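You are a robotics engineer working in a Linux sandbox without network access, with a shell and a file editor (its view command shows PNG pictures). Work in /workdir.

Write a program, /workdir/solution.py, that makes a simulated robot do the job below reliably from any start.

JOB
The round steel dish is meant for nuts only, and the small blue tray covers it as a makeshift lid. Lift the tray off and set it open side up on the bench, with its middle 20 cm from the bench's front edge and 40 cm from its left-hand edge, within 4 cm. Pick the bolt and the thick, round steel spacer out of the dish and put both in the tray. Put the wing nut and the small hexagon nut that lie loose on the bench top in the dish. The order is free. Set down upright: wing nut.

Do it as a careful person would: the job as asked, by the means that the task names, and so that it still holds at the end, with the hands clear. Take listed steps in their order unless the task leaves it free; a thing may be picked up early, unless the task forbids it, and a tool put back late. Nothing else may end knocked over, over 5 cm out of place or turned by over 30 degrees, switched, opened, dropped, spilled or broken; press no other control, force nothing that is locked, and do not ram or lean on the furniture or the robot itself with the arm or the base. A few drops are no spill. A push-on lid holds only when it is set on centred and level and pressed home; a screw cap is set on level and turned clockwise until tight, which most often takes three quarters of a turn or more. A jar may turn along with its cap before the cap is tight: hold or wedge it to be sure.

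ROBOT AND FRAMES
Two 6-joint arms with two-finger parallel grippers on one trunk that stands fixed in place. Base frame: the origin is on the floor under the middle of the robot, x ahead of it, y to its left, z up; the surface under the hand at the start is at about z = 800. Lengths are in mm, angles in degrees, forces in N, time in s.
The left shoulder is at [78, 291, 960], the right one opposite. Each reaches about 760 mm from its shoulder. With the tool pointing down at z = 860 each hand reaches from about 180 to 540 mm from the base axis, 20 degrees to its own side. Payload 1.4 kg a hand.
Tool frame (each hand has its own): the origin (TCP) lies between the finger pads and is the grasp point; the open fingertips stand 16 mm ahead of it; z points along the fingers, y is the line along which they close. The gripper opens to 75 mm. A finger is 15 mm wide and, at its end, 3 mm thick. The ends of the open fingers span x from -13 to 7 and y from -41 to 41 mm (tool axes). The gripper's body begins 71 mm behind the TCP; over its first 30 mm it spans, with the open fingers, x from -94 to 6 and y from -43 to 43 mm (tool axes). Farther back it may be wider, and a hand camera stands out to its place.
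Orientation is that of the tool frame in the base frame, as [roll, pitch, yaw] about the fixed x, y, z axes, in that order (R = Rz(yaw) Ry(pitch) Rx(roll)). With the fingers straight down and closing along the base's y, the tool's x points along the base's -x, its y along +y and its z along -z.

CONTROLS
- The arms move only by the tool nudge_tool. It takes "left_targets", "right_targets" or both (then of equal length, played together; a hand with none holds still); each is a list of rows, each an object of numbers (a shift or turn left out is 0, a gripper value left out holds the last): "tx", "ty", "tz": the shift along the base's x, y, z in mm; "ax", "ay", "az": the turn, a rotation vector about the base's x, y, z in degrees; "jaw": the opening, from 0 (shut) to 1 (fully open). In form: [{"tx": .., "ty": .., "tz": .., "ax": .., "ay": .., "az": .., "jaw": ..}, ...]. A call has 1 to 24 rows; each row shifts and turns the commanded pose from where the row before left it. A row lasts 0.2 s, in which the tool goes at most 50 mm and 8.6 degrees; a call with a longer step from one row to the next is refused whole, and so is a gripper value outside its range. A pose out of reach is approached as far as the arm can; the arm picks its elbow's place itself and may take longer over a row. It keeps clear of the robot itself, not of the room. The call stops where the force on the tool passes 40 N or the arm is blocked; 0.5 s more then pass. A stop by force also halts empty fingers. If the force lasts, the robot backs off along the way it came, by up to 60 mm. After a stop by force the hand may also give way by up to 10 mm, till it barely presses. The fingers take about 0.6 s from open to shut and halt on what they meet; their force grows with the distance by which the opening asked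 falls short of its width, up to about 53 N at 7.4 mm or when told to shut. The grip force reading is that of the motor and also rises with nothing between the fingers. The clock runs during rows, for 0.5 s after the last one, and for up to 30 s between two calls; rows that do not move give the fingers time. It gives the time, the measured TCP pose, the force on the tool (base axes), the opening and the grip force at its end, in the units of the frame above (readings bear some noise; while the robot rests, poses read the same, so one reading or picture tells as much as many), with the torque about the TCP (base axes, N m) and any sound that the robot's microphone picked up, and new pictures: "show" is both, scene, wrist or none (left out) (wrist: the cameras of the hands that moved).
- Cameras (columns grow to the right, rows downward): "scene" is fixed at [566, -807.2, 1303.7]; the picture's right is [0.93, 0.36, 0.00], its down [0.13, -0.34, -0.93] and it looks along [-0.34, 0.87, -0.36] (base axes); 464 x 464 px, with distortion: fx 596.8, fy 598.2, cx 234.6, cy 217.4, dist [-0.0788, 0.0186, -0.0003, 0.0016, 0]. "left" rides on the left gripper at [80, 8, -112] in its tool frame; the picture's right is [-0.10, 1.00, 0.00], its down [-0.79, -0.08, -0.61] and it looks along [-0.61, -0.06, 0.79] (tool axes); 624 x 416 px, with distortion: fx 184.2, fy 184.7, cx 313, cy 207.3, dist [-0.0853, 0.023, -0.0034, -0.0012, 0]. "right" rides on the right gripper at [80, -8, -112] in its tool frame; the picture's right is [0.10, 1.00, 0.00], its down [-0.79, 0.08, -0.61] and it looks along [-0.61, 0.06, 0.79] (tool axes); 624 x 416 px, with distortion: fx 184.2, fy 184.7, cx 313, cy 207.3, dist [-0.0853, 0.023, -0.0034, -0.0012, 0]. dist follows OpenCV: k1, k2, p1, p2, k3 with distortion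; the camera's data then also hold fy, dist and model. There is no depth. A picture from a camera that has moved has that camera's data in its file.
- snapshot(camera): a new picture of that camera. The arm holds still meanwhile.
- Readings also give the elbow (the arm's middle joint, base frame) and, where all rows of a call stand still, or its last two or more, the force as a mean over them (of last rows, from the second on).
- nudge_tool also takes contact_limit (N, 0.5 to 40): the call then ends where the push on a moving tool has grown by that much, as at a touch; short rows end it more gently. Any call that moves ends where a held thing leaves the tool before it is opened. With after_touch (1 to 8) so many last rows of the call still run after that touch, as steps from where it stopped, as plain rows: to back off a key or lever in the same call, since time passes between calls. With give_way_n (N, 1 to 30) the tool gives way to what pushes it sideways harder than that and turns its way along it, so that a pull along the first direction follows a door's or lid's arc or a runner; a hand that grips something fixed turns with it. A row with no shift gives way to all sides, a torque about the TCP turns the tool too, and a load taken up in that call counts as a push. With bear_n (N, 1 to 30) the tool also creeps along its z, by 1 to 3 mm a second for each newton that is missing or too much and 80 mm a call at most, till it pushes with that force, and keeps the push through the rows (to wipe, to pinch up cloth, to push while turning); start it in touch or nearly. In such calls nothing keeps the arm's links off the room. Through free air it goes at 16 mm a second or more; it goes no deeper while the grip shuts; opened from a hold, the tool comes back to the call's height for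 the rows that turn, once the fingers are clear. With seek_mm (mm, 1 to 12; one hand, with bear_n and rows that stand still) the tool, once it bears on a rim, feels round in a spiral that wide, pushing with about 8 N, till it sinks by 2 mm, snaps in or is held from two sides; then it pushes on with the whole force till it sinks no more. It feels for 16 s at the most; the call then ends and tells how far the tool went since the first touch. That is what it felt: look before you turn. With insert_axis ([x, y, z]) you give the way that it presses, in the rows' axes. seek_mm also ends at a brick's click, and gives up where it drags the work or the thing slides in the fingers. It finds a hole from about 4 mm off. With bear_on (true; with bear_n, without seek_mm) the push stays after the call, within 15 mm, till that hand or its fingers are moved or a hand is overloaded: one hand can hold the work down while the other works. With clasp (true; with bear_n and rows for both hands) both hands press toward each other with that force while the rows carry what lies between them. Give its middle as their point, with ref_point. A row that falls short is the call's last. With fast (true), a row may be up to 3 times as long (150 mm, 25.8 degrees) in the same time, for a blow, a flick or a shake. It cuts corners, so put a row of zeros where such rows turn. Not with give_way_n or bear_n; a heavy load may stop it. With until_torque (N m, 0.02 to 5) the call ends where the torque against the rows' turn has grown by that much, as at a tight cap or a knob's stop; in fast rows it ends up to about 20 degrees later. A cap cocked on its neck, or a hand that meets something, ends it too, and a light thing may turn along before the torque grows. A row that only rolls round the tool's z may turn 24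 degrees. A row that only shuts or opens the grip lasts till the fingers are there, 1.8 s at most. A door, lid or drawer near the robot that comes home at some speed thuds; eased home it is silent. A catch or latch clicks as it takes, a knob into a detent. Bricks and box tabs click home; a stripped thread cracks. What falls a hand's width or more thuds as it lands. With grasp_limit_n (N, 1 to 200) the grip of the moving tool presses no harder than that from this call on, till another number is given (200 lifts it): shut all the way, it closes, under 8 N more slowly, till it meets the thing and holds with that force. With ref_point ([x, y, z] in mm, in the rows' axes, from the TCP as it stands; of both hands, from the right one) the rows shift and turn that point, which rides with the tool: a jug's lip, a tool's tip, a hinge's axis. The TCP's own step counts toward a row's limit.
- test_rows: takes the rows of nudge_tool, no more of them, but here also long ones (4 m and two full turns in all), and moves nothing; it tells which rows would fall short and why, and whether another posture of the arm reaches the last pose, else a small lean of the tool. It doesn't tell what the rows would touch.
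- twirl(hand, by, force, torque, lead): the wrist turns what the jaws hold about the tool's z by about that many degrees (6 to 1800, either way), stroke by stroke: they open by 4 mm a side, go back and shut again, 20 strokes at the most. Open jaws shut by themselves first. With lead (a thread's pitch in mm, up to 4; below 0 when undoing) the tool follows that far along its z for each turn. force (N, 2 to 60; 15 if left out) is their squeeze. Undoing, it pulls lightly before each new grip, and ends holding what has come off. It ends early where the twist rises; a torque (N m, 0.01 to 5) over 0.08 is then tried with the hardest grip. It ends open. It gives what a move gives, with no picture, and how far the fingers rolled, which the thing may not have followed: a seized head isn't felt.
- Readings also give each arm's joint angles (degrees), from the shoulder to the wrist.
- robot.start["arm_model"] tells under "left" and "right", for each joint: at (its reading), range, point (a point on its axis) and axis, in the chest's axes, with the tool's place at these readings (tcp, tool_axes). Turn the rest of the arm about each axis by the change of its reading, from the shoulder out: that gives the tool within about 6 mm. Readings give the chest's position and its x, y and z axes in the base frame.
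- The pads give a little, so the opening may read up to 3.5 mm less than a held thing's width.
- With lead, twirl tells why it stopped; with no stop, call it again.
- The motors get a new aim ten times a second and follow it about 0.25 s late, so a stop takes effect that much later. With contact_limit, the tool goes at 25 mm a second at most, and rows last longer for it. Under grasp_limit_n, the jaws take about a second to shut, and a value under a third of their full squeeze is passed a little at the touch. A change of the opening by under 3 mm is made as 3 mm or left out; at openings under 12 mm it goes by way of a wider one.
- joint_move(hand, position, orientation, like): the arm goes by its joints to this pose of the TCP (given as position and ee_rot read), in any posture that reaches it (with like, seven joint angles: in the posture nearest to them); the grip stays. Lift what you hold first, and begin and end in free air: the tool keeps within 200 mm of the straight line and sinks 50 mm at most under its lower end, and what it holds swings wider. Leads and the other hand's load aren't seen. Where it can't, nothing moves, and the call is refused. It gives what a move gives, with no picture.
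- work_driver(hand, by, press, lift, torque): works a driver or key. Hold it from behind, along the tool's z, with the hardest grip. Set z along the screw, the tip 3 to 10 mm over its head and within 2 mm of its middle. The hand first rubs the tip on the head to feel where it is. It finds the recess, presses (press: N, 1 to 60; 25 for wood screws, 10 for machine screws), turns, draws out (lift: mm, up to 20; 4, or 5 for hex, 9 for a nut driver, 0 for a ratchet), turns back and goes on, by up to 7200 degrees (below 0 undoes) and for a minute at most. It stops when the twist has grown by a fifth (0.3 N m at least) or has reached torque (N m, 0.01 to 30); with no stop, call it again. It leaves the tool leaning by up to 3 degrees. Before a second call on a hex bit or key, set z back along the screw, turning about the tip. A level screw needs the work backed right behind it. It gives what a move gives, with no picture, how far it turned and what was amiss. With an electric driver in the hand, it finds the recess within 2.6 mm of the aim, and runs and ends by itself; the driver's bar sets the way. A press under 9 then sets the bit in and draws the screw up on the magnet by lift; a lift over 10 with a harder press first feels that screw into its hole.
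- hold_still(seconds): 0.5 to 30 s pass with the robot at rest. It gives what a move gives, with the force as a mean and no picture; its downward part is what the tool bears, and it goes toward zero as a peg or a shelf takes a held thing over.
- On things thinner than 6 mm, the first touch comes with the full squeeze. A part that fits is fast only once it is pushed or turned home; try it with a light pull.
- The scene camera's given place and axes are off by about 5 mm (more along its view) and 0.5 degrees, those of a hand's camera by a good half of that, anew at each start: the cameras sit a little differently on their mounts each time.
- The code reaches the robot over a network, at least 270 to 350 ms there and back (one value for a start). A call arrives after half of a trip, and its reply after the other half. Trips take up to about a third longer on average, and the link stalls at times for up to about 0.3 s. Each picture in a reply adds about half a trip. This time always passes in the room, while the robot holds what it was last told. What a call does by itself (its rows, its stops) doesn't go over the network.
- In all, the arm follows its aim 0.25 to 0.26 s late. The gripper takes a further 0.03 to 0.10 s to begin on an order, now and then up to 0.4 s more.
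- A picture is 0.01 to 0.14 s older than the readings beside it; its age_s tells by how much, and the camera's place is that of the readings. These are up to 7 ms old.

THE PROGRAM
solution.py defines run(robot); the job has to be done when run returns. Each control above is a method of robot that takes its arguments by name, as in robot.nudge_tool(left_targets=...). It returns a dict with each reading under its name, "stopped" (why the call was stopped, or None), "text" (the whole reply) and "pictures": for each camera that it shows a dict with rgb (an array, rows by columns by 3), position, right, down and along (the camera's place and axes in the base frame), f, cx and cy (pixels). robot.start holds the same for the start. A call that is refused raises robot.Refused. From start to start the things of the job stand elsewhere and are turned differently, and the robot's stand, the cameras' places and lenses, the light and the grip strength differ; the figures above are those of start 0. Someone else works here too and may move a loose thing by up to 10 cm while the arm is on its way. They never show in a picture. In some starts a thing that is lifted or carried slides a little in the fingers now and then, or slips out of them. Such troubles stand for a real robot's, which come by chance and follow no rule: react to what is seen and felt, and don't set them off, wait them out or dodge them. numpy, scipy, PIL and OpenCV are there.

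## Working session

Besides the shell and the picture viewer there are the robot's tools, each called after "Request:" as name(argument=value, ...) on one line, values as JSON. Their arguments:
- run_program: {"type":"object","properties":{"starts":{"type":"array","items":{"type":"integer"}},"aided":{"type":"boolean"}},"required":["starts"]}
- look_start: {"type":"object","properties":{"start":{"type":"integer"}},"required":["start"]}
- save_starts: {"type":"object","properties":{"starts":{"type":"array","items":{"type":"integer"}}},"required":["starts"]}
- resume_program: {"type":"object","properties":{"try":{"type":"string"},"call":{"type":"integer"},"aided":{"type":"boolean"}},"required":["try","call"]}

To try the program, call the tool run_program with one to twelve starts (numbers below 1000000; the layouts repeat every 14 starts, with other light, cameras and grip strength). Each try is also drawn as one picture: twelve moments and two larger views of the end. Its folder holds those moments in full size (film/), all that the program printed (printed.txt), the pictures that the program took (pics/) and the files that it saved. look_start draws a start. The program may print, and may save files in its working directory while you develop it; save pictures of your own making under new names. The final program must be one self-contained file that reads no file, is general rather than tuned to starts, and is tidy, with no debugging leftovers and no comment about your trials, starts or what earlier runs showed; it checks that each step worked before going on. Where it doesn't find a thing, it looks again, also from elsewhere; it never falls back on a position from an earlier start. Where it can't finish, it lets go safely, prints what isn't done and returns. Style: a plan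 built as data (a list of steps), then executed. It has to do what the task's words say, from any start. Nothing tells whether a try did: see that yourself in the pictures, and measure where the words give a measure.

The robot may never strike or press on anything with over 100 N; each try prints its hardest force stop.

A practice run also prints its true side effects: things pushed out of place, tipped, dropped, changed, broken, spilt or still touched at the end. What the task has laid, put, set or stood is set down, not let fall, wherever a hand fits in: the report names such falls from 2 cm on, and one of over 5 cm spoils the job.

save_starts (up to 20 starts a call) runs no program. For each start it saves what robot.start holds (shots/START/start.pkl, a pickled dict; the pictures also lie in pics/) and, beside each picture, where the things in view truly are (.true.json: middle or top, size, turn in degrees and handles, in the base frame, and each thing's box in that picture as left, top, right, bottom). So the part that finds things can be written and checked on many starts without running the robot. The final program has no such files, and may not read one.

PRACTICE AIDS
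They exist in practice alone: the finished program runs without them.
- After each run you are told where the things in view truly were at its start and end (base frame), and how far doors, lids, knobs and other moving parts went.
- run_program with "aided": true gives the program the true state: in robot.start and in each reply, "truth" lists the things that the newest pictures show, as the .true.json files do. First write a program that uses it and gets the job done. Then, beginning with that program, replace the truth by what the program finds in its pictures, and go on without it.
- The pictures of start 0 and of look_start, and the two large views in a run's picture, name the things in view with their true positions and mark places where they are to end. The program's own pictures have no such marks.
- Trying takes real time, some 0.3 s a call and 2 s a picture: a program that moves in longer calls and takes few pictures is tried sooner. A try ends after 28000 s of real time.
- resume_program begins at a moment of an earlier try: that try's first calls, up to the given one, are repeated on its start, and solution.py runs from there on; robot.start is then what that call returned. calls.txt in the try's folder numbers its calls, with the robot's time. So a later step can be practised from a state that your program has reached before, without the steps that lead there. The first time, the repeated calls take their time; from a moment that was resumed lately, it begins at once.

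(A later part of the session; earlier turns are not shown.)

```bash
cd /workdir && ls && wc -l src/*.py && cat src/a_geometry.py src/b_view.py src/c_things.py
```

```text
__pycache__
dev
old
pics
runs
shots
solution.py
src
start0
tools_list.py
view
  171 src/a_geometry.py
  133 src/b_view.py
  154 src/c_things.py
  122 src/d_search.py
  247 src/e_calib.py
  108 src/f_motion.py
  133 src/g_plan.py
  328 src/h_job.py
 1396 total
import contextlib
import functools
import itertools
from dataclasses import dataclass, field

import cv2
import numpy as np
from scipy import ndimage
from scipy.optimize import least_squares
from scipy.spatial import ConvexHull, KDTree
from scipy.spatial.transform import Rotation

HANDS = ("left", "right")
SIDE = {"left": 1.0, "right": -1.0}
BENCH_Z = 800.0
UP = np.array([0.0, 0.0, 1.0])
FULL_GAP = 75.0
TIP = 16.0  # the fingertips stand this far ahead of the TCP
STAND = (168.0, 872.0)  # how far ahead and how high the robot's own stand reaches
CAMERA = np.array([80.0, 0.0, -112.0])  # about where a hand's camera sits in the tool frame


class Trouble(Exception):
    """A step did not work out."""


# ---------------------------------------------------------------- geometry


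def unit(v):
    return v / np.linalg.norm(v, axis=-1, keepdims=True)


def turn(vector):
    """Rotation matrices of rotation vectors given in degrees."""
    return Rotation.from_rotvec(vector, degrees=True).as_matrix()


def turn_vector(matrix):
    return Rotation.from_matrix(matrix).as_rotvec(degrees=True)


def spin(yaw):
    return turn(np.multiply.outer(yaw, UP))


def apply(matrices, vectors):
    return np.einsum("...ij,...j->...i", matrices, vectors)


def attitude(yaw, lean=0.0, roll=0.0):
    """Fingers down and camera facing yaw; lean swings the fingertips ahead, roll to the left."""
    angles = np.stack(np.broadcast_arrays(yaw, np.negative(lean), roll), -1)
    return Rotation.from_euler("ZYX", angles, degrees=True).as_matrix() @ np.diag([-1.0, 1.0, -1.0])


def bearing(vector):
    return np.degrees(np.arctan2(vector[..., 1], vector[..., 0]))


def wrap(angle, period=360.0):
    return (angle + period / 2) % period - period / 2


def grid(*axes):
    """All combinations of the values, one to a row."""
    return np.stack(np.meshgrid(*axes, indexing="ij"), -1).reshape(-1, len(axes)).astype(float)


def steps(half_width, step):
    return np.arange(-int(half_width / step), int(half_width / step) + 1) * step


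# ---------------------------------------------------------------- kinematics


class Chain:
    """One arm's kinematics, as the motors read them and as they truly are."""

    # The errors of the readings, with their expected values and spreads.
    OFFSETS, SHIFT, MOUNT, SAG = slice(0, 6), slice(6, 9), slice(9, 12), slice(12, 15)
    EXPECTED = np.array([0, -0.3, 0, 0, 0, 0, 0, 0, 2, 0, 0, 0, 0.3, 0.2, 1.3])
    SPREAD = np.array([0.5, 0.4, 0.4, 3.5, 2.5, 3, 5, 5, 5, 0.3, 0.3, 0.3, 0.15, 0.2, 0.7])
    MARGIN = np.array([[5, 5, 36, 5, 25, 8], [5, 5, 12, 3, 25, 8]])  # kept from the joints' ends

    def __init__(self, start, hand):
        model, chest = start["arm_model"][hand], np.array(start["chest position"])
        self.hand = hand
        moving = [i for i, axis in enumerate(model["axis"]) if any(axis)]
        self.at, self.axes, self.points, ranges = (
            np.array(model[key])[moving] for key in ("at", "axis", "point", "range"))
        self.axes, self.points = unit(self.axes), self.points + chest
        self.low, self.high = ranges[:, 0] + self.MARGIN[0], ranges[:, 1] - self.MARGIN[1]
        self.tcp = model["tcp"] + chest
        self.tool = turn(turn_vector(np.transpose(model["tool_axes"])))
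        self.errors = self.EXPECTED.copy()
        self.mount_shift = np.zeros(3)

    def about(self, joint, degrees):
        """Rotation matrices about a joint's axis."""
        cross, angle = np.cross(np.eye(3), self.axes[joint]), np.radians(degrees)[..., None, None]
        return np.eye(3) + np.sin(angle) * cross + (1 - np.cos(angle)) * (cross @ cross)

    def angle(self, joint, a, b):
        """The turn about a joint's axis that takes direction a to b."""
        axis = self.axes[joint]
        return np.degrees(np.arctan2(np.cross(a, b) @ axis, (a * b).sum(-1) - (a @ axis) * (b @ axis)))

    def forward(self, q):
        """The tool's axes and place, and each joint's axis and place, by the motors."""
        axes, points = [], []
        rot, shift = np.broadcast_to(np.eye(3), q.shape[:-1] + (3, 3)), 0.0
        for k in range(6):
            axes.append(rot @ self.axes[k])
            points.append(rot @ self.points[k] + shift)
            rot = rot @ self.about(k, q[..., k] - self.at[k])
            shift = points[-1] - rot @ self.points[k]
        return rot @ self.tool, rot @ self.tcp + shift, np.stack(axes, -2), np.stack(points, -2)

    def backward(self, rot, tcp):
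        """The joint angles of tool poses, elbow up. Joints 1 to 3 are parallel; 4 and 5 cross."""
        base, shoulder, elbow, wrist, hand = *self.points[:4], self.points[5]
        crossing = hand + self.axes[5] * ((self.points[4] - hand) @ self.axes[5])
        moved = rot @ self.tool.T
        target = tcp + moved @ (crossing - self.tcp) - base
        swing = self.angle(0, crossing - base, target)
        undo = self.about(0, -swing)
        moved, target = undo @ moved, base + apply(undo, target)
        pitch = self.angle(1, np.cross(self.axes[1], self.axes[5]), np.cross(self.axes[1], moved @ self.axes[5]))
        moved = self.about(1, -pitch) @ moved
        tilt = self.angle(4, self.axes[5], moved @ self.axes[5])
        roll = self.angle(5, self.axes[4], self.about(4, -tilt) @ moved @ self.axes[4])
        span = target - self.about(1, pitch) @ (crossing - wrist) - shoulder
        upper, fore = elbow - shoulder, wrist - elbow
        cosine = ((span ** 2).sum(-1) - upper @ upper - fore @ fore) / (2 * np.linalg.norm(upper) * np.linalg.norm(fore))
        bend = np.degrees(np.arccos(cosine.clip(-1, 1))) - self.angle(1, upper, fore)
        lift = self.angle(1, upper + self.about(1, bend) @ fore, span)
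        return wrap(self.at + np.stack([swing, lift, bend, pitch - lift - bend, tilt, roll], -1))

    def bias(self, q, errors):
        """How far the joints are off their readings, by offsets and sag."""
        _, tcp, axes, points = self.forward(q)
        weight_at = 0.8 * points[..., 5, :] + 0.2 * tcp
        levers = np.cross(axes, weight_at[..., None, :] - points)[..., 2] / 300
        return errors[self.OFFSETS] - np.r_[0, errors[self.SAG], 0, 0] * levers

    def shift(self, errors):
        """The shift that leaves the TCP's reading nearly right with the arm straight ahead."""
        ahead = self.at * [0, 1, 1, 1, 1, 0]
        plain, bent = self.forward(np.array([ahead, ahead + errors[self.OFFSETS]]))[1]
        return errors[self.SHIFT] + plain - bent

    def true(self, q, errors=None):
        """The tool's true axes and place at these joint readings."""
        errors = self.errors if errors is None else errors
        rot, tcp = self.forward(q + self.bias(q, errors))[:2]
        return rot, tcp + self.shift(errors)

    def inverse(self, rot, tcp):
        """Joint readings for true tool poses, and by how many degrees they stay inside the margins."""
        q = self.backward(rot, tcp - self.shift(self.errors))
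        q = q - self.bias(q - self.errors[self.OFFSETS], self.errors)
        both = np.array([q, self.backward(rot, tcp)])
        return q, np.minimum(both - self.low, self.high - both).min((0, -1))

    def joints(self, reply):
        """The joint angles that go with a reply's pose reading."""
        rot = Rotation.from_euler("xyz", reply[self.hand + "_ee_rot"], degrees=True).as_matrix()
        return self.backward(rot, np.array(reply[self.hand + "_position"]))


# ---------------------------------------------------------------- pictures

# A finger's outline in the tool frame: z, x of its slanted front edge, and its thickness.
FINGER = np.array([[16, -6, 2.6], [8, -13, 3.8], [0, -17.5, 5], [-10, -23.5, 6.7],
                   [-28, -35, 13.6], [-50, -60, 23], [-71, -90, 23]], float)
FINGER_BACK = 6.5


def finger_points(gap, side):
    """The corners of one finger's cross sections."""
    return np.array([[x, side * (gap / 2 + y), z] for z, front, thickness in FINGER
                     for x, y in ((front, 0), (FINGER_BACK, 0), (FINGER_BACK, thickness))])


def sample(image, pixels):
    """The image's values at these places, interpolated."""
    count = pixels.size // 2
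    padded = np.zeros((count // 1024 + 1, 1024, 2), np.float32)
    padded.reshape(-1, 2)[:count] = pixels.reshape(-1, 2)
    values = cv2.remap(image, padded, None, cv2.INTER_LINEAR)
    return values.reshape((-1,) + image.shape[2:])[:count].reshape(pixels.shape[:-1] + image.shape[2:])


def steepest(image, pixels, normals, reach):
    """Where the image falls most steeply along each normal, and how steeply."""
    along = steps(reach + 0.5, 0.25)
    profile = sample(image, pixels[:, None] + along[:, None] * normals[:, None])
    fall = profile[:, :-4] - profile[:, 4:]
    fall = ndimage.gaussian_filter1d(fall, 1.5, axis=1)
    best, rows = fall.argmax(1).clip(1, fall.shape[1] - 2), np.arange(len(fall))
    before, peak, after = (fall[rows, best + k] for k in (-1, 0, 1))
    offset = along[best + 2] + 0.125 * (before - after) / np.minimum(before - 2 * peak + after, -1e-6)
    is_peak = (peak >= before) & (peak >= after)
    return pixels + (offset * is_peak)[:, None] * normals, peak * is_peak


class View:
    """A hand camera's picture, with the best estimate of where it was taken."""

    def __init__(self, reply, chain):
        picture = reply["pictures"][chain.hand]
        self.chain, self.q = chain, chain.joints(reply)
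        self.gap = reply[chain.hand + "_finger_gap"]
        self.rgb = np.ascontiguousarray(picture["rgb"], np.uint8)
        self.white = float(np.percentile(self.rgb.mean(2), 90))
        self.focal = np.array([picture["f"], picture["fy"]])
        self.centre = np.array([picture["cx"], picture["cy"]])
        self.dist = np.array(picture["dist"], float)
        self.rot = turn(turn_vector(np.transpose([picture[key] for key in ("right", "down", "along")])))
        self.place = np.array(picture["position"], float)
        tool, tcp = chain.forward(self.q)[:2]
        self.mount_rot, self.mount_place = tool.T @ self.rot, tool.T @ (self.place - tcp)
        self.slack = np.zeros(6)  # this picture's own small turn and shift
        self.free = self.unhidden()

    def unlikeness(self, other):
        return np.linalg.norm(self.place - other.place) + 4 * np.linalg.norm(turn_vector(self.rot @ other.rot.T))

    def coarseness(self, points):
        """How poorly the points show: their distance, and more where the look is flat or far off the middle."""
        sight = unit(points - self.place)
        squareness = -sight[..., 2] * np.sqrt((sight @ self.rot[:, 2]).clip(0))
        return np.linalg.norm(points - self.place, axis=-1) / squareness.clip(0.01)

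    def image_of(self, local):
        """The pixels of points given in the camera's axes."""
        k1, k2, p1, p2, k3 = self.dist
        depth = np.maximum(local[..., 2], 0.3 * np.linalg.norm(local, axis=-1))
        x, y = local[..., 0] / depth, local[..., 1] / depth
        r2 = x * x + y * y
        gain = 1 + r2 * (k1 + r2 * (k2 + r2 * k3))
        return self.centre + self.focal * np.stack([x * gain + 2 * p1 * x * y + p2 * (r2 + 2 * x * x),
                                                    y * gain + 2 * p2 * x * y + p1 * (r2 + 2 * y * y)], -1)

    def pixels(self, points):
        return self.image_of((points - self.place) @ self.rot)

    def tool_pixels(self, points, shift=None):
        shift = self.chain.mount_shift if shift is None else shift
        return self.image_of((points - self.mount_place - shift) @ self.mount_rot)

    def rays(self, pixels):
        """Unit rays through the pixels, in the camera's axes."""
        flat = cv2.undistortPointsIter(((pixels - self.centre) / self.focal)[:, None], np.eye(3), self.dist,
                                       None, None, (cv2.TERM_CRITERIA_COUNT, 30, 0))[:, 0]
        return unit(np.c_[flat, np.ones(len(flat))])

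    def unhidden(self, margin=4):
        """1 where the hand's own gripper does not hide the scene."""
        hidden = np.zeros(self.rgb.shape[:2], np.uint8)
        parts = [finger_points(self.gap, side)[k:k + 6] for side in (-1, 1) for k in range(0, 18, 3)]
        parts += [grid([-94, FINGER_BACK], [-52, 52], [-68, -101]), grid([-80, -10], [-36, 36], [-101, -150])]
        for part in parts:
            cv2.fillConvexPoly(hidden, cv2.convexHull(self.tool_pixels(part).round().astype(np.int32)), 1)
        hidden[[0, -1]] = hidden[:, [0, -1]] = 1
        return (cv2.distanceTransform(1 - hidden, cv2.DIST_L2, 3) > margin).astype(np.uint8)

    def covered(self, points):
        """1 where a convex thing with these corners shows."""
        return cv2.fillConvexPoly(np.zeros_like(self.free), cv2.convexHull(self.pixels(points).round().astype(np.int32)), 1)

    def sees(self, pixels):
        return sample(self.free, pixels) > 0

    def tinted(self, tint=(0.33, 0.34, 0.33)):
        """A mix of red, green and blue; by default the brightness."""
        return cv2.GaussianBlur(self.rgb @ np.float32(tint), (0, 0), 0.7)

    def across(self, points, outward, tangent):
        """Pixels of points on an edge, and the edge's outward normals in the picture."""
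        pixels = self.pixels(points)
        normals = unit(self.pixels(points + 0.5 * tangent) - pixels + 1e-9)[..., ::-1] * [1, -1]
        flip = ((self.pixels(points + 0.5 * outward) - pixels) * normals).sum(-1, keepdims=True) < 0
        return pixels, np.where(flip, -normals, normals)


def overhead(views, images, xs, ys, z):
    """The images laid onto the level plane at z, with NaN where a view shows nothing."""
    points = grid(xs, ys, [z])
    layers = []
    for view, image in zip(views, images):
        pixels = view.pixels(points)
        layers.append(np.where(view.sees(pixels), sample(image, pixels), np.nan).reshape(len(xs), len(ys)))
    return np.array(layers)


def middle_layer(layers):
    """The median over the layers that show a place."""
    count = np.isfinite(layers).sum(0)[None]
    ordered = np.sort(layers, 0)
    return (np.take_along_axis(ordered, (count - 1) // 2, 0) + np.take_along_axis(ordered, count // 2, 0))[0] / 2


# ---------------------------------------------------------------- the things


def ring(radius, z, sides=20):
    return spin(np.arange(sides) * 360 / sides + 180 / sides)[..., 0] * radius + z * UP


def oblong(length, width, corner, z):
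    """A rectangle with rounded corners."""
    arc = ring(corner, z, 16)
    return arc + np.sign(arc) * [length / 2 - corner, width / 2 - corner, 0]


def along(corners, spacing):
    """Evenly spread points on a closed polygon, and its direction at each."""
    ways = np.roll(corners, -1, 0) - corners
    ends = np.cumsum(np.linalg.norm(ways, axis=1))
    lengths = np.arange(spacing / 2, ends[-1], spacing)
    sides = np.searchsorted(ends, lengths)
    tangents = unit(ways)[sides]
    return corners[sides] + ways[sides] - tangents * (ends[sides] - lengths)[:, None], tangents


class Shape:
    """Points on the edges of convex lumps and of openings in their tops, with the faces beside each."""

    def __init__(self, lumps, openings=(), spacing=1.3, rot=np.eye(3)):
        hulls, rows = [ConvexHull(lump) for lump in lumps], []
        for hull in hulls:
            normals = hull.equations[:, :3]
            for face, k in itertools.product(range(len(normals)), range(3)):
                other = hull.neighbors[face, k]
                if face < other and normals[face] @ normals[other] < 0.9999:
                    a, b = hull.points[np.delete(hull.simplices[face], k)]
                    count = max(1, round(np.linalg.norm(b - a) / spacing))
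                    points = a + np.outer(np.arange(0.5, count) / count, b - a)
                    for lump in hulls:
                        points = points[(points @ lump.equations[:, :3].T + lump.equations[:, 3]).max(1) > -0.01]
                    rows += [(point, (b - a) / count, normals[face], normals[other]) for point in points]
        for opening in openings:
            rows += [(point, spacing * tangent, UP, -UP) for point, tangent in zip(*along(opening, spacing))]
        self.points, self.pieces, self.faces, self.other_faces = np.moveaxis(np.array(rows) @ rot.T, 1, 0)
        self.points = self.points - self.points[:, 2].min() * UP
        self.height = self.points[:, 2].max()
        self.is_sharp = (self.faces * self.other_faces).sum(1) < 0.8

    def shown(self, eye):
        """Which points lie on the outline, and which on any edge that shows, seen from these places."""
        sight = eye[..., None, :] - self.points
        one, other = (sight * self.faces).sum(-1) > 0, (sight * self.other_faces).sum(-1) > 0
        return one != other, (one != other) | (one & self.is_sharp)


@dataclass(frozen=True)
class Grip:
    """A way to take a thing, in the thing's own frame."""

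    at: tuple  # between the fingertips' lowest corners
    width: float
    headings: tuple  # of the hand
    cost: float = 0.0


@dataclass(eq=False)
class Kind:
    """What a thing is like, in one way of lying."""

    shape: Shape
    period: float  # a turn that leaves it looking the same
    par: float  # the score of a good fit
    grips: list = field(default_factory=list)
    rolls: tuple = (0, -7, 7, -14, 14)
    walls: np.ndarray = None  # of a container
    floor: float = 0.0  # its height above the foot
    spots: np.ndarray = None  # where things may lie in it
    tint: tuple = None  # the mix of red, green and blue in which it stands out

    @property
    def blur(self):
        return 0.5 if self.walls is None else 1.8

    def size(self):
        return np.ptp(self.shape.points, axis=0).max()


@dataclass(eq=False)
class Thing:
    """A thing where it was seen: the middle of its foot and its turn."""

    kind: Kind
    place: np.ndarray
    yaw: float
    score: float = 0.0

    def world(self, points):
        return self.place + np.asarray(points) @ spin(self.yaw).T

    def local(self, points):
        return (points - self.place) @ spin(self.yaw)

    def covers(self, points, margin=0.0):
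        """Which points lie within this container's floor, widened by the margin, as seen from above."""
        sides = ConvexHull(self.kind.shape.points[self.kind.shape.points[:, 2] < 0.5, :2]).equations
        return (self.local(points)[..., :2] @ sides[:, :2].T + sides[:, 2]).max(-1) < margin

    def holds(self, thing):
        return abs(thing.place[2] - self.place[2] - self.kind.floor) < 1 and self.covers(thing.place)

    def overlaps(self, other):
        """Whether the middle of either part lies on the other one."""
        return any(np.linalg.norm((a.solid() - b.place)[:, :2], axis=1).min() < 6.5 for a, b in ((self, other), (other, self)))

    def rim(self):
        points = self.kind.shape.points
        return self.world(points[points[:, 2] > self.kind.shape.height - 0.5])

    def solid(self):
        return self.world(self.kind.shape.points if self.kind.walls is None else self.kind.walls)


def disc(radius, step):
    points = grid(steps(radius, step), steps(radius, step), [0])
    return points[np.linalg.norm(points, axis=1) <= radius]


def wing(side):
    outline = np.array([[4, 2.3], [11, 7], [17.2, 13.4], [18.2, 16.6], [17.5, 18.8], [13.7, 18.3], [4, 9]])
    return np.array([[side * x, y, z] for x, z in outline for y in (-1.3, 1.3)])


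ROUND = tuple(range(0, 360, 15))
LYING = turn([0, 90, 0])

DISH = Kind(Shape([np.r_[ring(52, 0, 60), ring(75, 42, 60)]], [ring(52, 14, 60)], 5), 0, 0.38, floor=14,
            walls=np.concatenate([ring(r, min(42, 14 + (r - 48) * 1.2), 240) for r in np.arange(49, 76, 1.5)]),
            spots=disc(33, 8), tint=(-0.5, -0.5, 0))
TRAY = Kind(Shape([np.r_[oblong(125, 65, 5, 0), oblong(130, 70, 7, 16)]], [oblong(124, 64, 4, 16)], 4), 180, 0.55,
            grips=[Grip((x, y, 6), 3, (0, 180), abs(x) / 4) for x in steps(40, 20) for y in (-33.5, 33.5)]
            + [Grip((x, 0, 6), 3, (90, 270), 8) for x in (-63.5, 63.5)],
            rolls=(0,), tint=(-1, 0, 1), floor=3.5, spots=grid(steps(42, 6), steps(6, 6), [0]),
            walls=np.concatenate([along(oblong(130 - d, 70 - d, 6, 16), 1.5)[0] for d in (0, 4, 8, 11)]))
BOLT = Kind(Shape([np.r_[ring(4, -28), ring(4, 22)], np.r_[ring(9.7, 22, 6), ring(9.7, 28, 6)]], (), 2, LYING), 360, 0.5,
            [Grip((x, 0, 1.5), 10, (0, 180), abs(x - 3) / 2) for x in (3, -5, -13)])
SPACER = Kind(Shape([np.r_[ring(11, 0), ring(11, 15)]], [ring(5.5, 15)]), 0, 0.7, [Grip((0, 0, 2), 22, ROUND)])
HEX_NUT = Kind(Shape([np.r_[ring(9.8, 0, 6), ring(9.8, 7.5, 6)]], [ring(4.2, 7.5)], rot=spin(30)), 60, 0.62,
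               [Grip((0, 0, 0.5), 16, ROUND[::4])])
WING_NUT = Kind(Shape([np.r_[ring(7.6, 0), ring(6.2, 9.5)], wing(1), wing(-1)], [ring(3.6, 9.5)]), 180, 0.63,
                [Grip((0, 0, 0.5), 12, (0, 180)), Grip((0, 0, 0.5), 14, (-15, 15, 165, 195), 12)])
CONTAINERS = {"dish": [DISH], "tray": [TRAY]}
PARTS = {"bolt": [BOLT], "spacer": [SPACER], "hexagon nut": [HEX_NUT], "wing nut": [WING_NUT]}
KINDS = {**CONTAINERS, **PARTS}  # each thing's ways of lying, the proper one first
```

```bash
cd /workdir && cat src/d_search.py src/e_calib.py
```

```text
# ---------------------------------------------------------------- finding things


@functools.lru_cache(12)
def clues(view, blur):
    """For each pixel: its edge as a vector at twice the edge's angle, how busy it is, and a 1."""
    image = cv2.GaussianBlur(23 * np.sqrt(view.rgb + np.float32(10)), (0, 0), blur)
    dx, dy = (cv2.Scharr(image, -1, *order) / 32 for order in ((1, 0), (0, 1)))
    tensor = np.dstack([dy * dy - dx * dx, -2 * dx * dy, dx * dx + dy * dy]).reshape(*image.shape[:2], 3, 3).mean(3)
    around = cv2.GaussianBlur(tensor, (0, 0), 0.8 + 1.2 * blur)
    scale = 0.3 * tensor[..., 2] + 0.7 * around[..., 2] + 2 * np.median(tensor[..., 2]) + 0.5
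    crosswise = np.sqrt((around[..., 2] - np.hypot(around[..., 0], around[..., 1])).clip(0)) + 0.01
    busy = np.log(crosswise / np.median(crosswise) / 2 + 0.5)
    busy -= 0.5 * cv2.GaussianBlur(busy, (0, 0), 12)
    return np.dstack([tensor[..., 0] / scale, tensor[..., 1] / scale, busy, np.ones_like(busy)]).astype(np.float16)


def agreement(kind, masks, centre, offsets, rots):
    """For each offset from the centre and each turn: how well the edges agree, and how busy they are."""
    shape, sums = kind.shape, 0.0
    for view, mask in masks.items():
        turns, shown = np.nonzero(shape.shown((view.place - centre) @ rots)[1])
        points = centre + apply(rots[turns], shape.points[shown])
        pixels = view.pixels(points)
        moves = view.pixels(points + np.eye(3)[:, None]) - pixels
        ways = np.einsum("kc,ckp->kp", apply(rots[turns], shape.pieces[shown]), moves) @ [1, 1j]
        lengths = np.abs(ways) + 1e-6
        weights = np.c_[(ways ** 2).real / lengths, (ways ** 2).imag / lengths, lengths, lengths].astype(np.float32)
        moves = np.tensordot(np.float32(offsets), np.float32(moves), 1)
        reach = np.abs(moves).max() + 2
        left, top, right, bottom = np.r_[pixels.min(0) - reach, pixels.max(0) + reach].clip(0, None).astype(int)
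        patch = np.float32(clues(view, kind.blur)[top:bottom, left:right]) * mask[top:bottom, left:right, None]
        values = sample(patch, moves + np.float32(pixels - [left, top]))
        values *= weights
        sums = sums + np.add.reduceat(values, np.searchsorted(turns, np.arange(len(rots))), axis=1)
    seen = sums[..., 3] + 2 * kind.size
    return (sums[..., 0] + sums[..., 1]) / seen, sums[..., 2] / seen


def best_fit(kind, masks, centre, count, step, yaws):
    """The best of the turns, within so many steps of the centre."""
    offsets = grid(steps(count, 1), steps(count, 1), [0]) * step
    edges, busy = np.concatenate([agreement(kind, masks, centre, offsets, spin(yaws[k:k + 20]))
                                  for k in range(0, len(yaws), 20)], axis=2)
    scores = edges + 0.3 * busy * (kind.walls is None)
    site, k = np.unravel_index(scores.argmax(), scores.shape)
    return Thing(kind, centre + offsets[site], yaws[k], scores[site, k])


class Support:
    """A level surface on which things may stand, and the parts of the pictures that show it."""

    def __init__(self, z, includes, views, window=None, hidden_by=()):
        self.z, self.includes = z, includes
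        self.masks = {view: view.free * (1 if window is None else view.covered(window)) for view in views}
        for view, container in itertools.product(views, hidden_by):
            self.masks[view] *= 1 - view.covered(container.world(container.kind.shape.points))

    def coarseness(self, kind, sites):
        """How poorly each picture shows each site; infinite for all but the best few pictures."""
        points = sites[:, None] + ring(kind.size / 3, kind.shape.height / 2, 8)
        table = np.array([np.where(sample(mask, view.pixels(points)).mean(1) > 0.45, view.coarseness(sites), np.inf)
                          for view, mask in self.masks.items()])
        ranked = np.sort(table, 0)[:4]
        return np.where(table <= np.minimum(ranked[-1], 2 * ranked[0]).clip(0, 900), table, np.inf)

    def best_masks(self, kind, site):
        return dict(itertools.compress(self.masks.items(), np.isfinite(self.coarseness(kind, site[None])[:, 0])))

    def promising(self, kind, sites, count):
        """The sites that have most of the thing's tint or, for small steel things, are busiest."""
        points = sites[:, None] + disc(kind.size / 3, kind.size / 12) + kind.shape.height / 2 * UP
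        shows, values = np.isfinite(self.coarseness(kind, sites)), np.zeros(len(sites))
        for (view, mask), used in zip(self.masks.items(), shows):
            if used.any():
                image = view.tinted(kind.tint) / view.white if kind.tint else np.float32(clues(view, kind.blur)[..., 2])
                values[used] += sample((image - np.median(image)) * mask, view.pixels(points[used])).mean(1)
        seen = shows.any(0)
        return sites[seen][np.argsort(-values[seen] / shows.sum(0)[seen])[:count]]

    def search(self, kind, near, radius, tiles=70):
        """Fits of the kind near a place. A fit scores by how much it beats those a little beside it."""
        step, tiles = (1.5, tiles) if kind.walls is None else (4.0, tiles // 6)
        turn_step = np.degrees(4 * step / kind.size)
        yaws = np.linspace(0, kind.period, max(1, round(kind.period / turn_step)), endpoint=False)
        sites = near * [1, 1, 0] + self.z * UP + disc(radius + 5 * step, 10 * step)
        rough = [best_fit(kind, self.best_masks(kind, site), site, 5, step, yaws)
                 for site in self.promising(kind, sites[self.includes(sites)], tiles)]
        found = []
        for thing in sorted(rough, key=lambda thing: -thing.score):
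            masks = self.best_masks(kind, thing.place)
            if masks and len(found) < 6 and all(np.linalg.norm(thing.place - other.place) > 4 * step for other in found):
                for part in (0.7, 0.2):
                    yaws = thing.yaw + steps(2 if kind.period else 0, 1) * part * turn_step
                    thing = best_fit(kind, masks, thing.place, 3, part * step, yaws)
                thing.score -= agreement(kind, masks, thing.place, ring(0.3 * kind.size, 0, 24), spin([thing.yaw]))[0].max()
                thing.score /= kind.par
                found.append(thing)
        return [thing for thing in found if np.linalg.norm((thing.place - near)[:2]) < radius]

    def has_rival(self, thing, kinds):
        """Whether one of these kinds fits better where the thing was found."""
        return any(rival.score > thing.score and rival.overlaps(thing)
                   for kind in kinds for rival in self.search(kind, thing.place, max(kind.size, thing.kind.size) / 2, 6))


def find_clutter(views, floor, things):
    """Points on the large, dark or coloured things that stand on these level points of the bench."""
    points = floor[..., None, :] + np.arange(5.0, 50, 6)[:, None] * UP
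    seen, foreign = np.zeros((2,) + points.shape[:-1])
    for view in views:
        below = view.pixels(floor.reshape(-1, 3))
        colour = np.percentile(sample(view.rgb, below[view.sees(below)]), 70, axis=0)
        pixels = view.pixels(points)
        shown = view.sees(pixels)
        seen += shown
        foreign += shown * sample(((view.rgb / colour).min(2) < 0.45).astype(np.float32), pixels)
    filled = np.logical_and.accumulate((seen >= 2) & (foreign > 0.7 * seen), axis=-1)
    for thing in things:
        filled[thing.covers(floor, 30)] = False
    return points[filled & ndimage.binary_opening(filled[..., 0], np.ones((8, 8)))[..., None]]

# ---------------------------------------------------------------- calibration


def fit_mount(chain, views):
    """Find how the camera sits on the hand from the outline of the open fingers."""
    view = views[0]
    image = np.percentile([v.tinted() for v in views], 80, axis=0).astype(np.float32)
    z = np.arange(15.0, -45, -1.0)
    front, thickness = (np.interp(-z, -FINGER[:, 0], FINGER[:, k]) for k in (1, 2))
    curves = []
    for side in (-1, 1):
        back = np.c_[np.full_like(z, FINGER_BACK), side * (FULL_GAP / 2 + thickness), z]
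        tip = grid(np.arange(4.0, -5, -1), [side * FULL_GAP / 2], [TIP])
        slant = np.c_[front, np.full_like(z, side * FULL_GAP / 2), z][z > -22]
        curves += [(back, side), (tip, -side), (slant, -side)]
    points = np.concatenate([curve for curve, _ in curves])
    normals = []
    for curve, side in curves:
        normal = unit(np.gradient(view.tool_pixels(curve), axis=0))[:, ::-1] * [1, -1]
        normals.append(normal * np.sign(normal[:, :1]) * side)
    normals = np.concatenate(normals)
    shifts = grid(steps(6, 1.0), steps(6, 1.0), steps(6, 2.0))
    pixels = view.tool_pixels(points, shifts[:, None])
    contrast = (sample(image, pixels + 1.5 * normals) - sample(image, pixels - 1.5 * normals)).mean(1)
    fit = np.r_[shifts[contrast.argmax()], 0.0]
    for reach in (3, 2):
        found, strength = steepest(-image, view.tool_pixels(points, fit[:3]), normals, reach)
        good = strength > 0.3 * np.percentile(strength, 80)

        def misses(x):
            off = ((view.tool_pixels(points, x[:3]) - found) * normals).sum(1) + x[3]
            return np.r_[off[good], x[:3] / 3, x[3]]

        fit = least_squares(misses, fit, loss="cauchy", f_scale=0.5).x
    chain.mount_shift = fit[:3]
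    for view in views:
        view.free = view.unhidden(margin=2.5)


@dataclass
class Sighting:
    """Rays of one picture to points on a landmark's edges, which are given in the landmark's frame."""

    rays: np.ndarray
    points: np.ndarray
    tangents: np.ndarray
    sigma: np.ndarray  # each point's error, in pixels
    swell: float  # by how many pixels the whole outline may seem too wide or too narrow


class Calibration:
    """Fits the arms' errors to what all pictures show.

    Features seen in two pictures must lie on rays that meet, and the edges of the landmarks
    (the bench's corner and the tray) must show where their shapes say.
    """

    SLACK = np.array([0.12, 0.12, 0.12, 0.45, 0.45, 0.45])  # play in the joints: degrees, mm
    SLAB = 30.0  # about the bench top's thickness

    def __init__(self, chains):
        self.chains, self.views = chains, []
        self.features, self.links = {}, []
        self.bench = None  # its front left corner
        self.sightings = {}  # by picture and landmark
        self.sift = cv2.SIFT_create(1200, contrastThreshold=0.015)

    def add(self, view):
        """Take in a picture and match its features to the most similar earlier ones."""
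        self.place_views([view])
        self.views.append(view)
        points, marks = self.sift.detectAndCompute(cv2.cvtColor(view.rgb, cv2.COLOR_RGB2GRAY), view.free)
        if len(points) < 12:
            return
        rays = view.rays(np.array([point.pt for point in points]) - 0.25)
        marks = np.sqrt(marks / marks.sum(1, keepdims=True))
        for other in sorted(self.features, key=view.unlikeness)[:8]:
            other_rays, other_marks = self.features[other]
            pairs = [(best.queryIdx, best.trainIdx) for best, second in cv2.BFMatcher().knnMatch(other_marks, marks, k=2)
                     if best.distance < 0.75 * second.distance]
            if len(pairs) < 12:
                continue
            a, b = other_rays[[k for k, _ in pairs]], rays[[k for _, k in pairs]]
            _, agree = cv2.findEssentialMat(a[:, :2] / a[:, 2:], b[:, :2] / b[:, 2:], np.eye(3),
                                            cv2.USAC_MAGSAC, 0.999, 1 / view.focal[0])
            if agree is not None and agree.sum() >= 10 and np.linalg.norm(view.place - other.place) > 10:
                self.links.append((other, view, a[agree[:, 0] > 0], b[agree[:, 0] > 0]))
        self.features[view] = rays, marks

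    @staticmethod
    def cameras(chain, views, errors):
        """The cameras' axes and places by the arm's model."""
        tool, tcp = chain.true(np.array([view.q for view in views]), errors)
        mount = tool @ turn(errors[Chain.MOUNT])
        offsets = np.array([view.mount_place for view in views]) + chain.mount_shift
        return mount @ np.array([view.mount_rot for view in views]), tcp + apply(mount, offsets)

    def place_views(self, views):
        for chain in self.chains:
            own = [view for view in views if view.chain is chain]
            if own:
                for view, rot, place in zip(own, *self.cameras(chain, own, chain.errors)):
                    view.rot, view.place = turn(view.slack[:3]) @ rot, place + view.slack[3:]

    def bench_point(self, depth, inward):
        """The point at these distances from the bench's front edge and from its left-hand edge."""
        return self.bench.world(np.stack(np.broadcast_arrays(depth, np.negative(inward), 0), -1))

    def bench_coordinates(self, points):
        return self.bench.local(points)[..., :2] * [1, -1]

    def find_bench(self, views):
        """The bright top's front left corner in an overhead mosaic of the pictures, or None."""
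        xs, ys = np.arange(100.0, 760, 3), np.arange(-420.0, 560, 3)
        layers = overhead(views, (view.tinted() / view.white for view in views), xs, ys, BENCH_Z)
        mosaic = middle_layer(layers).astype(np.float32).clip(0, 1) ** 2
        mosaic[xs < STAND[0]] = np.nan

        def rise(points, inward):
            inside, outside = (sample(mosaic, ((points + k * inward)[..., 1::-1] - [ys[0], xs[0]]) / 3) for k in (8, -8))
            return np.nan_to_num(inside - outside).clip(-0.1, 0.5).mean(-1)

        corners = grid(np.arange(STAND[0] + 9, 460, 3), np.arange(60.0, 500, 3), [BENCH_Z])[:, None]
        lengths, found = np.arange(12.0, 300, 12)[:, None], []
        for yaw in steps(6, 1.5):
            back, right = spin(yaw)[:, 0], -spin(yaw)[:, 1]
            score = rise(corners + 1.5 * lengths * right, back) + rise(corners + lengths * back, right)
            found.append(Thing(None, corners[score.argmax(), 0], yaw, score.max()))
        best = max(found, key=lambda corner: corner.score)
        return best if best.score > 0.25 else None

    def trace_bench(self, view, reach):
        """Find the bench's two edges in a picture. An edge seen from outside is less sure."""
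        rows, rot = [], spin(self.bench.yaw)
        for tangent, outward, start, end in (((0, 1, 0), (-1, 0, 0), -650, 0), ((1, 0, 0), (0, 1, 0), 10, 400)):
            local = np.outer(np.arange(start, end, 10.0), tangent) - UP
            points, outside = self.bench.world(local), self.bench.local(view.place) @ outward > -5
            pixels, normals = view.across(points, rot @ outward, rot @ tangent)
            face = np.abs(((view.pixels(points - self.SLAB * UP) - pixels) * normals).sum(1)) * outside
            found, strength = steepest(view.tinted(), pixels + normals * face[:, None] / 2, normals, reach + face.mean() / 2)
            good = view.sees(pixels + reach * normals) & view.sees(pixels - reach * normals) & (strength > 12)
            if good.sum() >= 5:
                rows += zip(view.rays(found[good]), local[good] - outside * self.SLAB / 2 * UP,
                            itertools.repeat(tangent), 0.7 + 2 * face[good])
        self.sightings.pop((view, self.bench), None)
        if rows:
            self.sightings[view, self.bench] = Sighting(*map(np.array, zip(*rows)), 0.2)

    def trace(self, view, thing, reach):
        """Find a container's outline in a picture, up to so many pixels from where it is expected."""
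        shape, rot, image = thing.kind.shape, spin(thing.yaw), view.tinted(thing.kind.tint)
        eye, outward = thing.local(view.place), shape.faces + shape.other_faces
        tangents = unit(shape.pieces * np.copysign(1, (np.cross(shape.points - eye, shape.pieces) * outward).sum(1))[:, None])
        pixels, normals = view.across(thing.world(shape.points), outward @ rot.T, tangents @ rot.T)
        used = shape.shown(eye)[0] & outward.any(1)
        used &= view.sees(pixels + reach * normals) & view.sees(pixels - reach * normals)
        self.sightings.pop((view, thing), None)
        if used.sum() < 20:
            return
        pixels, normals = pixels[used] + grid(steps(reach, 1), steps(reach, 1))[:, None], normals[used]
        fall = (sample(image, pixels - normals) - sample(image, pixels + normals)).clip(-10, 50).mean(1)
        found, strength = steepest(image, pixels[fall.argmax()], normals, 1.5 + reach / 6)
        good = strength > 9
        if good.mean() > 0.5:
            self.sightings[view, thing] = Sighting(view.rays(found[good]), shape.points[used][good],
                                                   tangents[used][good], np.full(good.sum(), 0.7), 0.4)

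    def equations(self, fewest):
        """Blocks of misses, in their standard deviations, with their slopes by the two things they tie."""
        for first, second, rays, other_rays in self.links:
            if len(rays) < fewest:
                continue
            base = second.place - first.place
            way, a, b = unit(base), rays @ first.rot.T, other_rays @ second.rot.T
            way_a, way_b, both = np.cross(way, a), np.cross(way, b), np.cross(a, b)
            by_shift = (both - np.outer(both @ way, way)) / np.linalg.norm(base)
            slopes = np.c_[np.radians(np.cross(way_b, a)), -by_shift, np.radians(np.cross(b, way_a)), by_shift]
            sigma = 0.35 / first.focal[0] * np.sqrt((way_a ** 2 + way_b ** 2).sum(1) + 1e-3)
            yield first, second, both @ way / sigma, slopes / sigma[:, None]
        for (view, thing), sighting in self.sightings.items():
            rays, tangents = sighting.rays @ view.rot.T, sighting.tangents @ spin(thing.yaw).T
            sight = thing.world(sighting.points) - view.place
            normals, by_shift = np.cross(sight, tangents), np.cross(tangents, rays)
            by_turn = np.cross(rays, normals)
            slopes = np.c_[np.radians(by_turn), -by_shift,
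                           np.radians(np.cross(view.place - thing.place, by_shift) - by_turn), by_shift]
            sigma = sighting.sigma / view.focal[0] * np.linalg.norm(normals, axis=1)
            block, swell = np.c_[(rays * normals).sum(1), slopes] / sigma[:, None], sighting.swell / sighting.sigma
            block -= np.outer(swell, swell @ block) * (1 - (1 + swell @ swell) ** -0.5) / (swell @ swell)
            yield view, thing, block[:, 0], block[:, 1:]

    def solve(self, tolerances=(4, 2, 2)):
        """Robust Gauss-Newton steps on each picture's slack, the landmarks and the arms' errors."""
        landmarks = list(dict.fromkeys(thing for _, thing in self.sightings))
        columns = {item: 6 * k + np.arange(6) for k, item in enumerate(self.views + landmarks)}
        size, count = 6 * len(columns), len(Chain.SPREAD)
        effect = np.eye(size, size + count * len(self.chains))
        for c, chain in enumerate(self.chains):
            views = [view for view in self.views if view.chain is chain]
            rot, place = self.cameras(chain, views, chain.errors)
            for k, change in enumerate(np.eye(count) * 0.01):
                new_rot, new_place = self.cameras(chain, views, chain.errors + change)
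                effect[[columns[view] for view in views], size + c * count + k] = np.c_[
                    turn_vector(new_rot @ rot.swapaxes(1, 2)), new_place - place] / 0.01
        stays_level = np.ravel([[1e-3, 1e-3, 3, 50, 50, 1e-3] for thing in landmarks])
        spread = np.r_[np.tile(self.SLACK, len(self.views)), stays_level, np.tile(Chain.SPREAD, len(self.chains))]
        for tolerance in tolerances:
            normal, gradient = np.zeros((size, size)), np.zeros(size)
            for first, second, misses, slopes in self.equations(fewest=25 if tolerance > 4 else 10):
                both = np.r_[columns[first], columns[second]]
                weighted = slopes.T / (1 + (misses / tolerance) ** 2) * min(1.0, 60 / len(misses))
                normal[np.ix_(both, both)] += weighted @ slopes
                gradient[both] += weighted @ misses
            drift = np.r_[np.ravel([view.slack for view in self.views]), np.zeros(len(stays_level)),
                          np.ravel([chain.errors - Chain.EXPECTED for chain in self.chains])]
            step = -np.linalg.solve(effect.T @ normal @ effect + np.diag(spread ** -2.0),
                                    effect.T @ gradient + drift / spread ** 2)
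            for view in self.views:
                view.slack = view.slack + step[columns[view]]
            for thing in landmarks:
                _, _, yaw, x, y, _ = step[columns[thing]]
                thing.place, thing.yaw = thing.place + [x, y, 0], thing.yaw + yaw
            for chain, change in zip(self.chains, step[size:].reshape(-1, count)):
                chain.errors = chain.errors + change
            self.place_views(self.views)

    def refine(self, views, containers, reach, tolerances=(4, 2, 2)):
        for view in views:
            self.trace_bench(view, reach)
            for thing in containers:
                self.trace(view, thing, reach)
        self.solve(tolerances)

    def begin(self):
        """The first fit, to the features and the bench. Tells whether the bench was found."""
        for chain in self.chains:
            fit_mount(chain, [view for view in self.views if view.chain is chain])
        self.place_views(self.views)
        self.sightings = {}
        self.solve((30, 20, 10, 5, 5))
        self.bench = self.find_bench(self.views)
        if self.bench is not None:
            self.refine(self.views, [], 12, (20, 10, 5, 5))
            self.refine(self.views, [], 6)
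        return self.bench is not None
```

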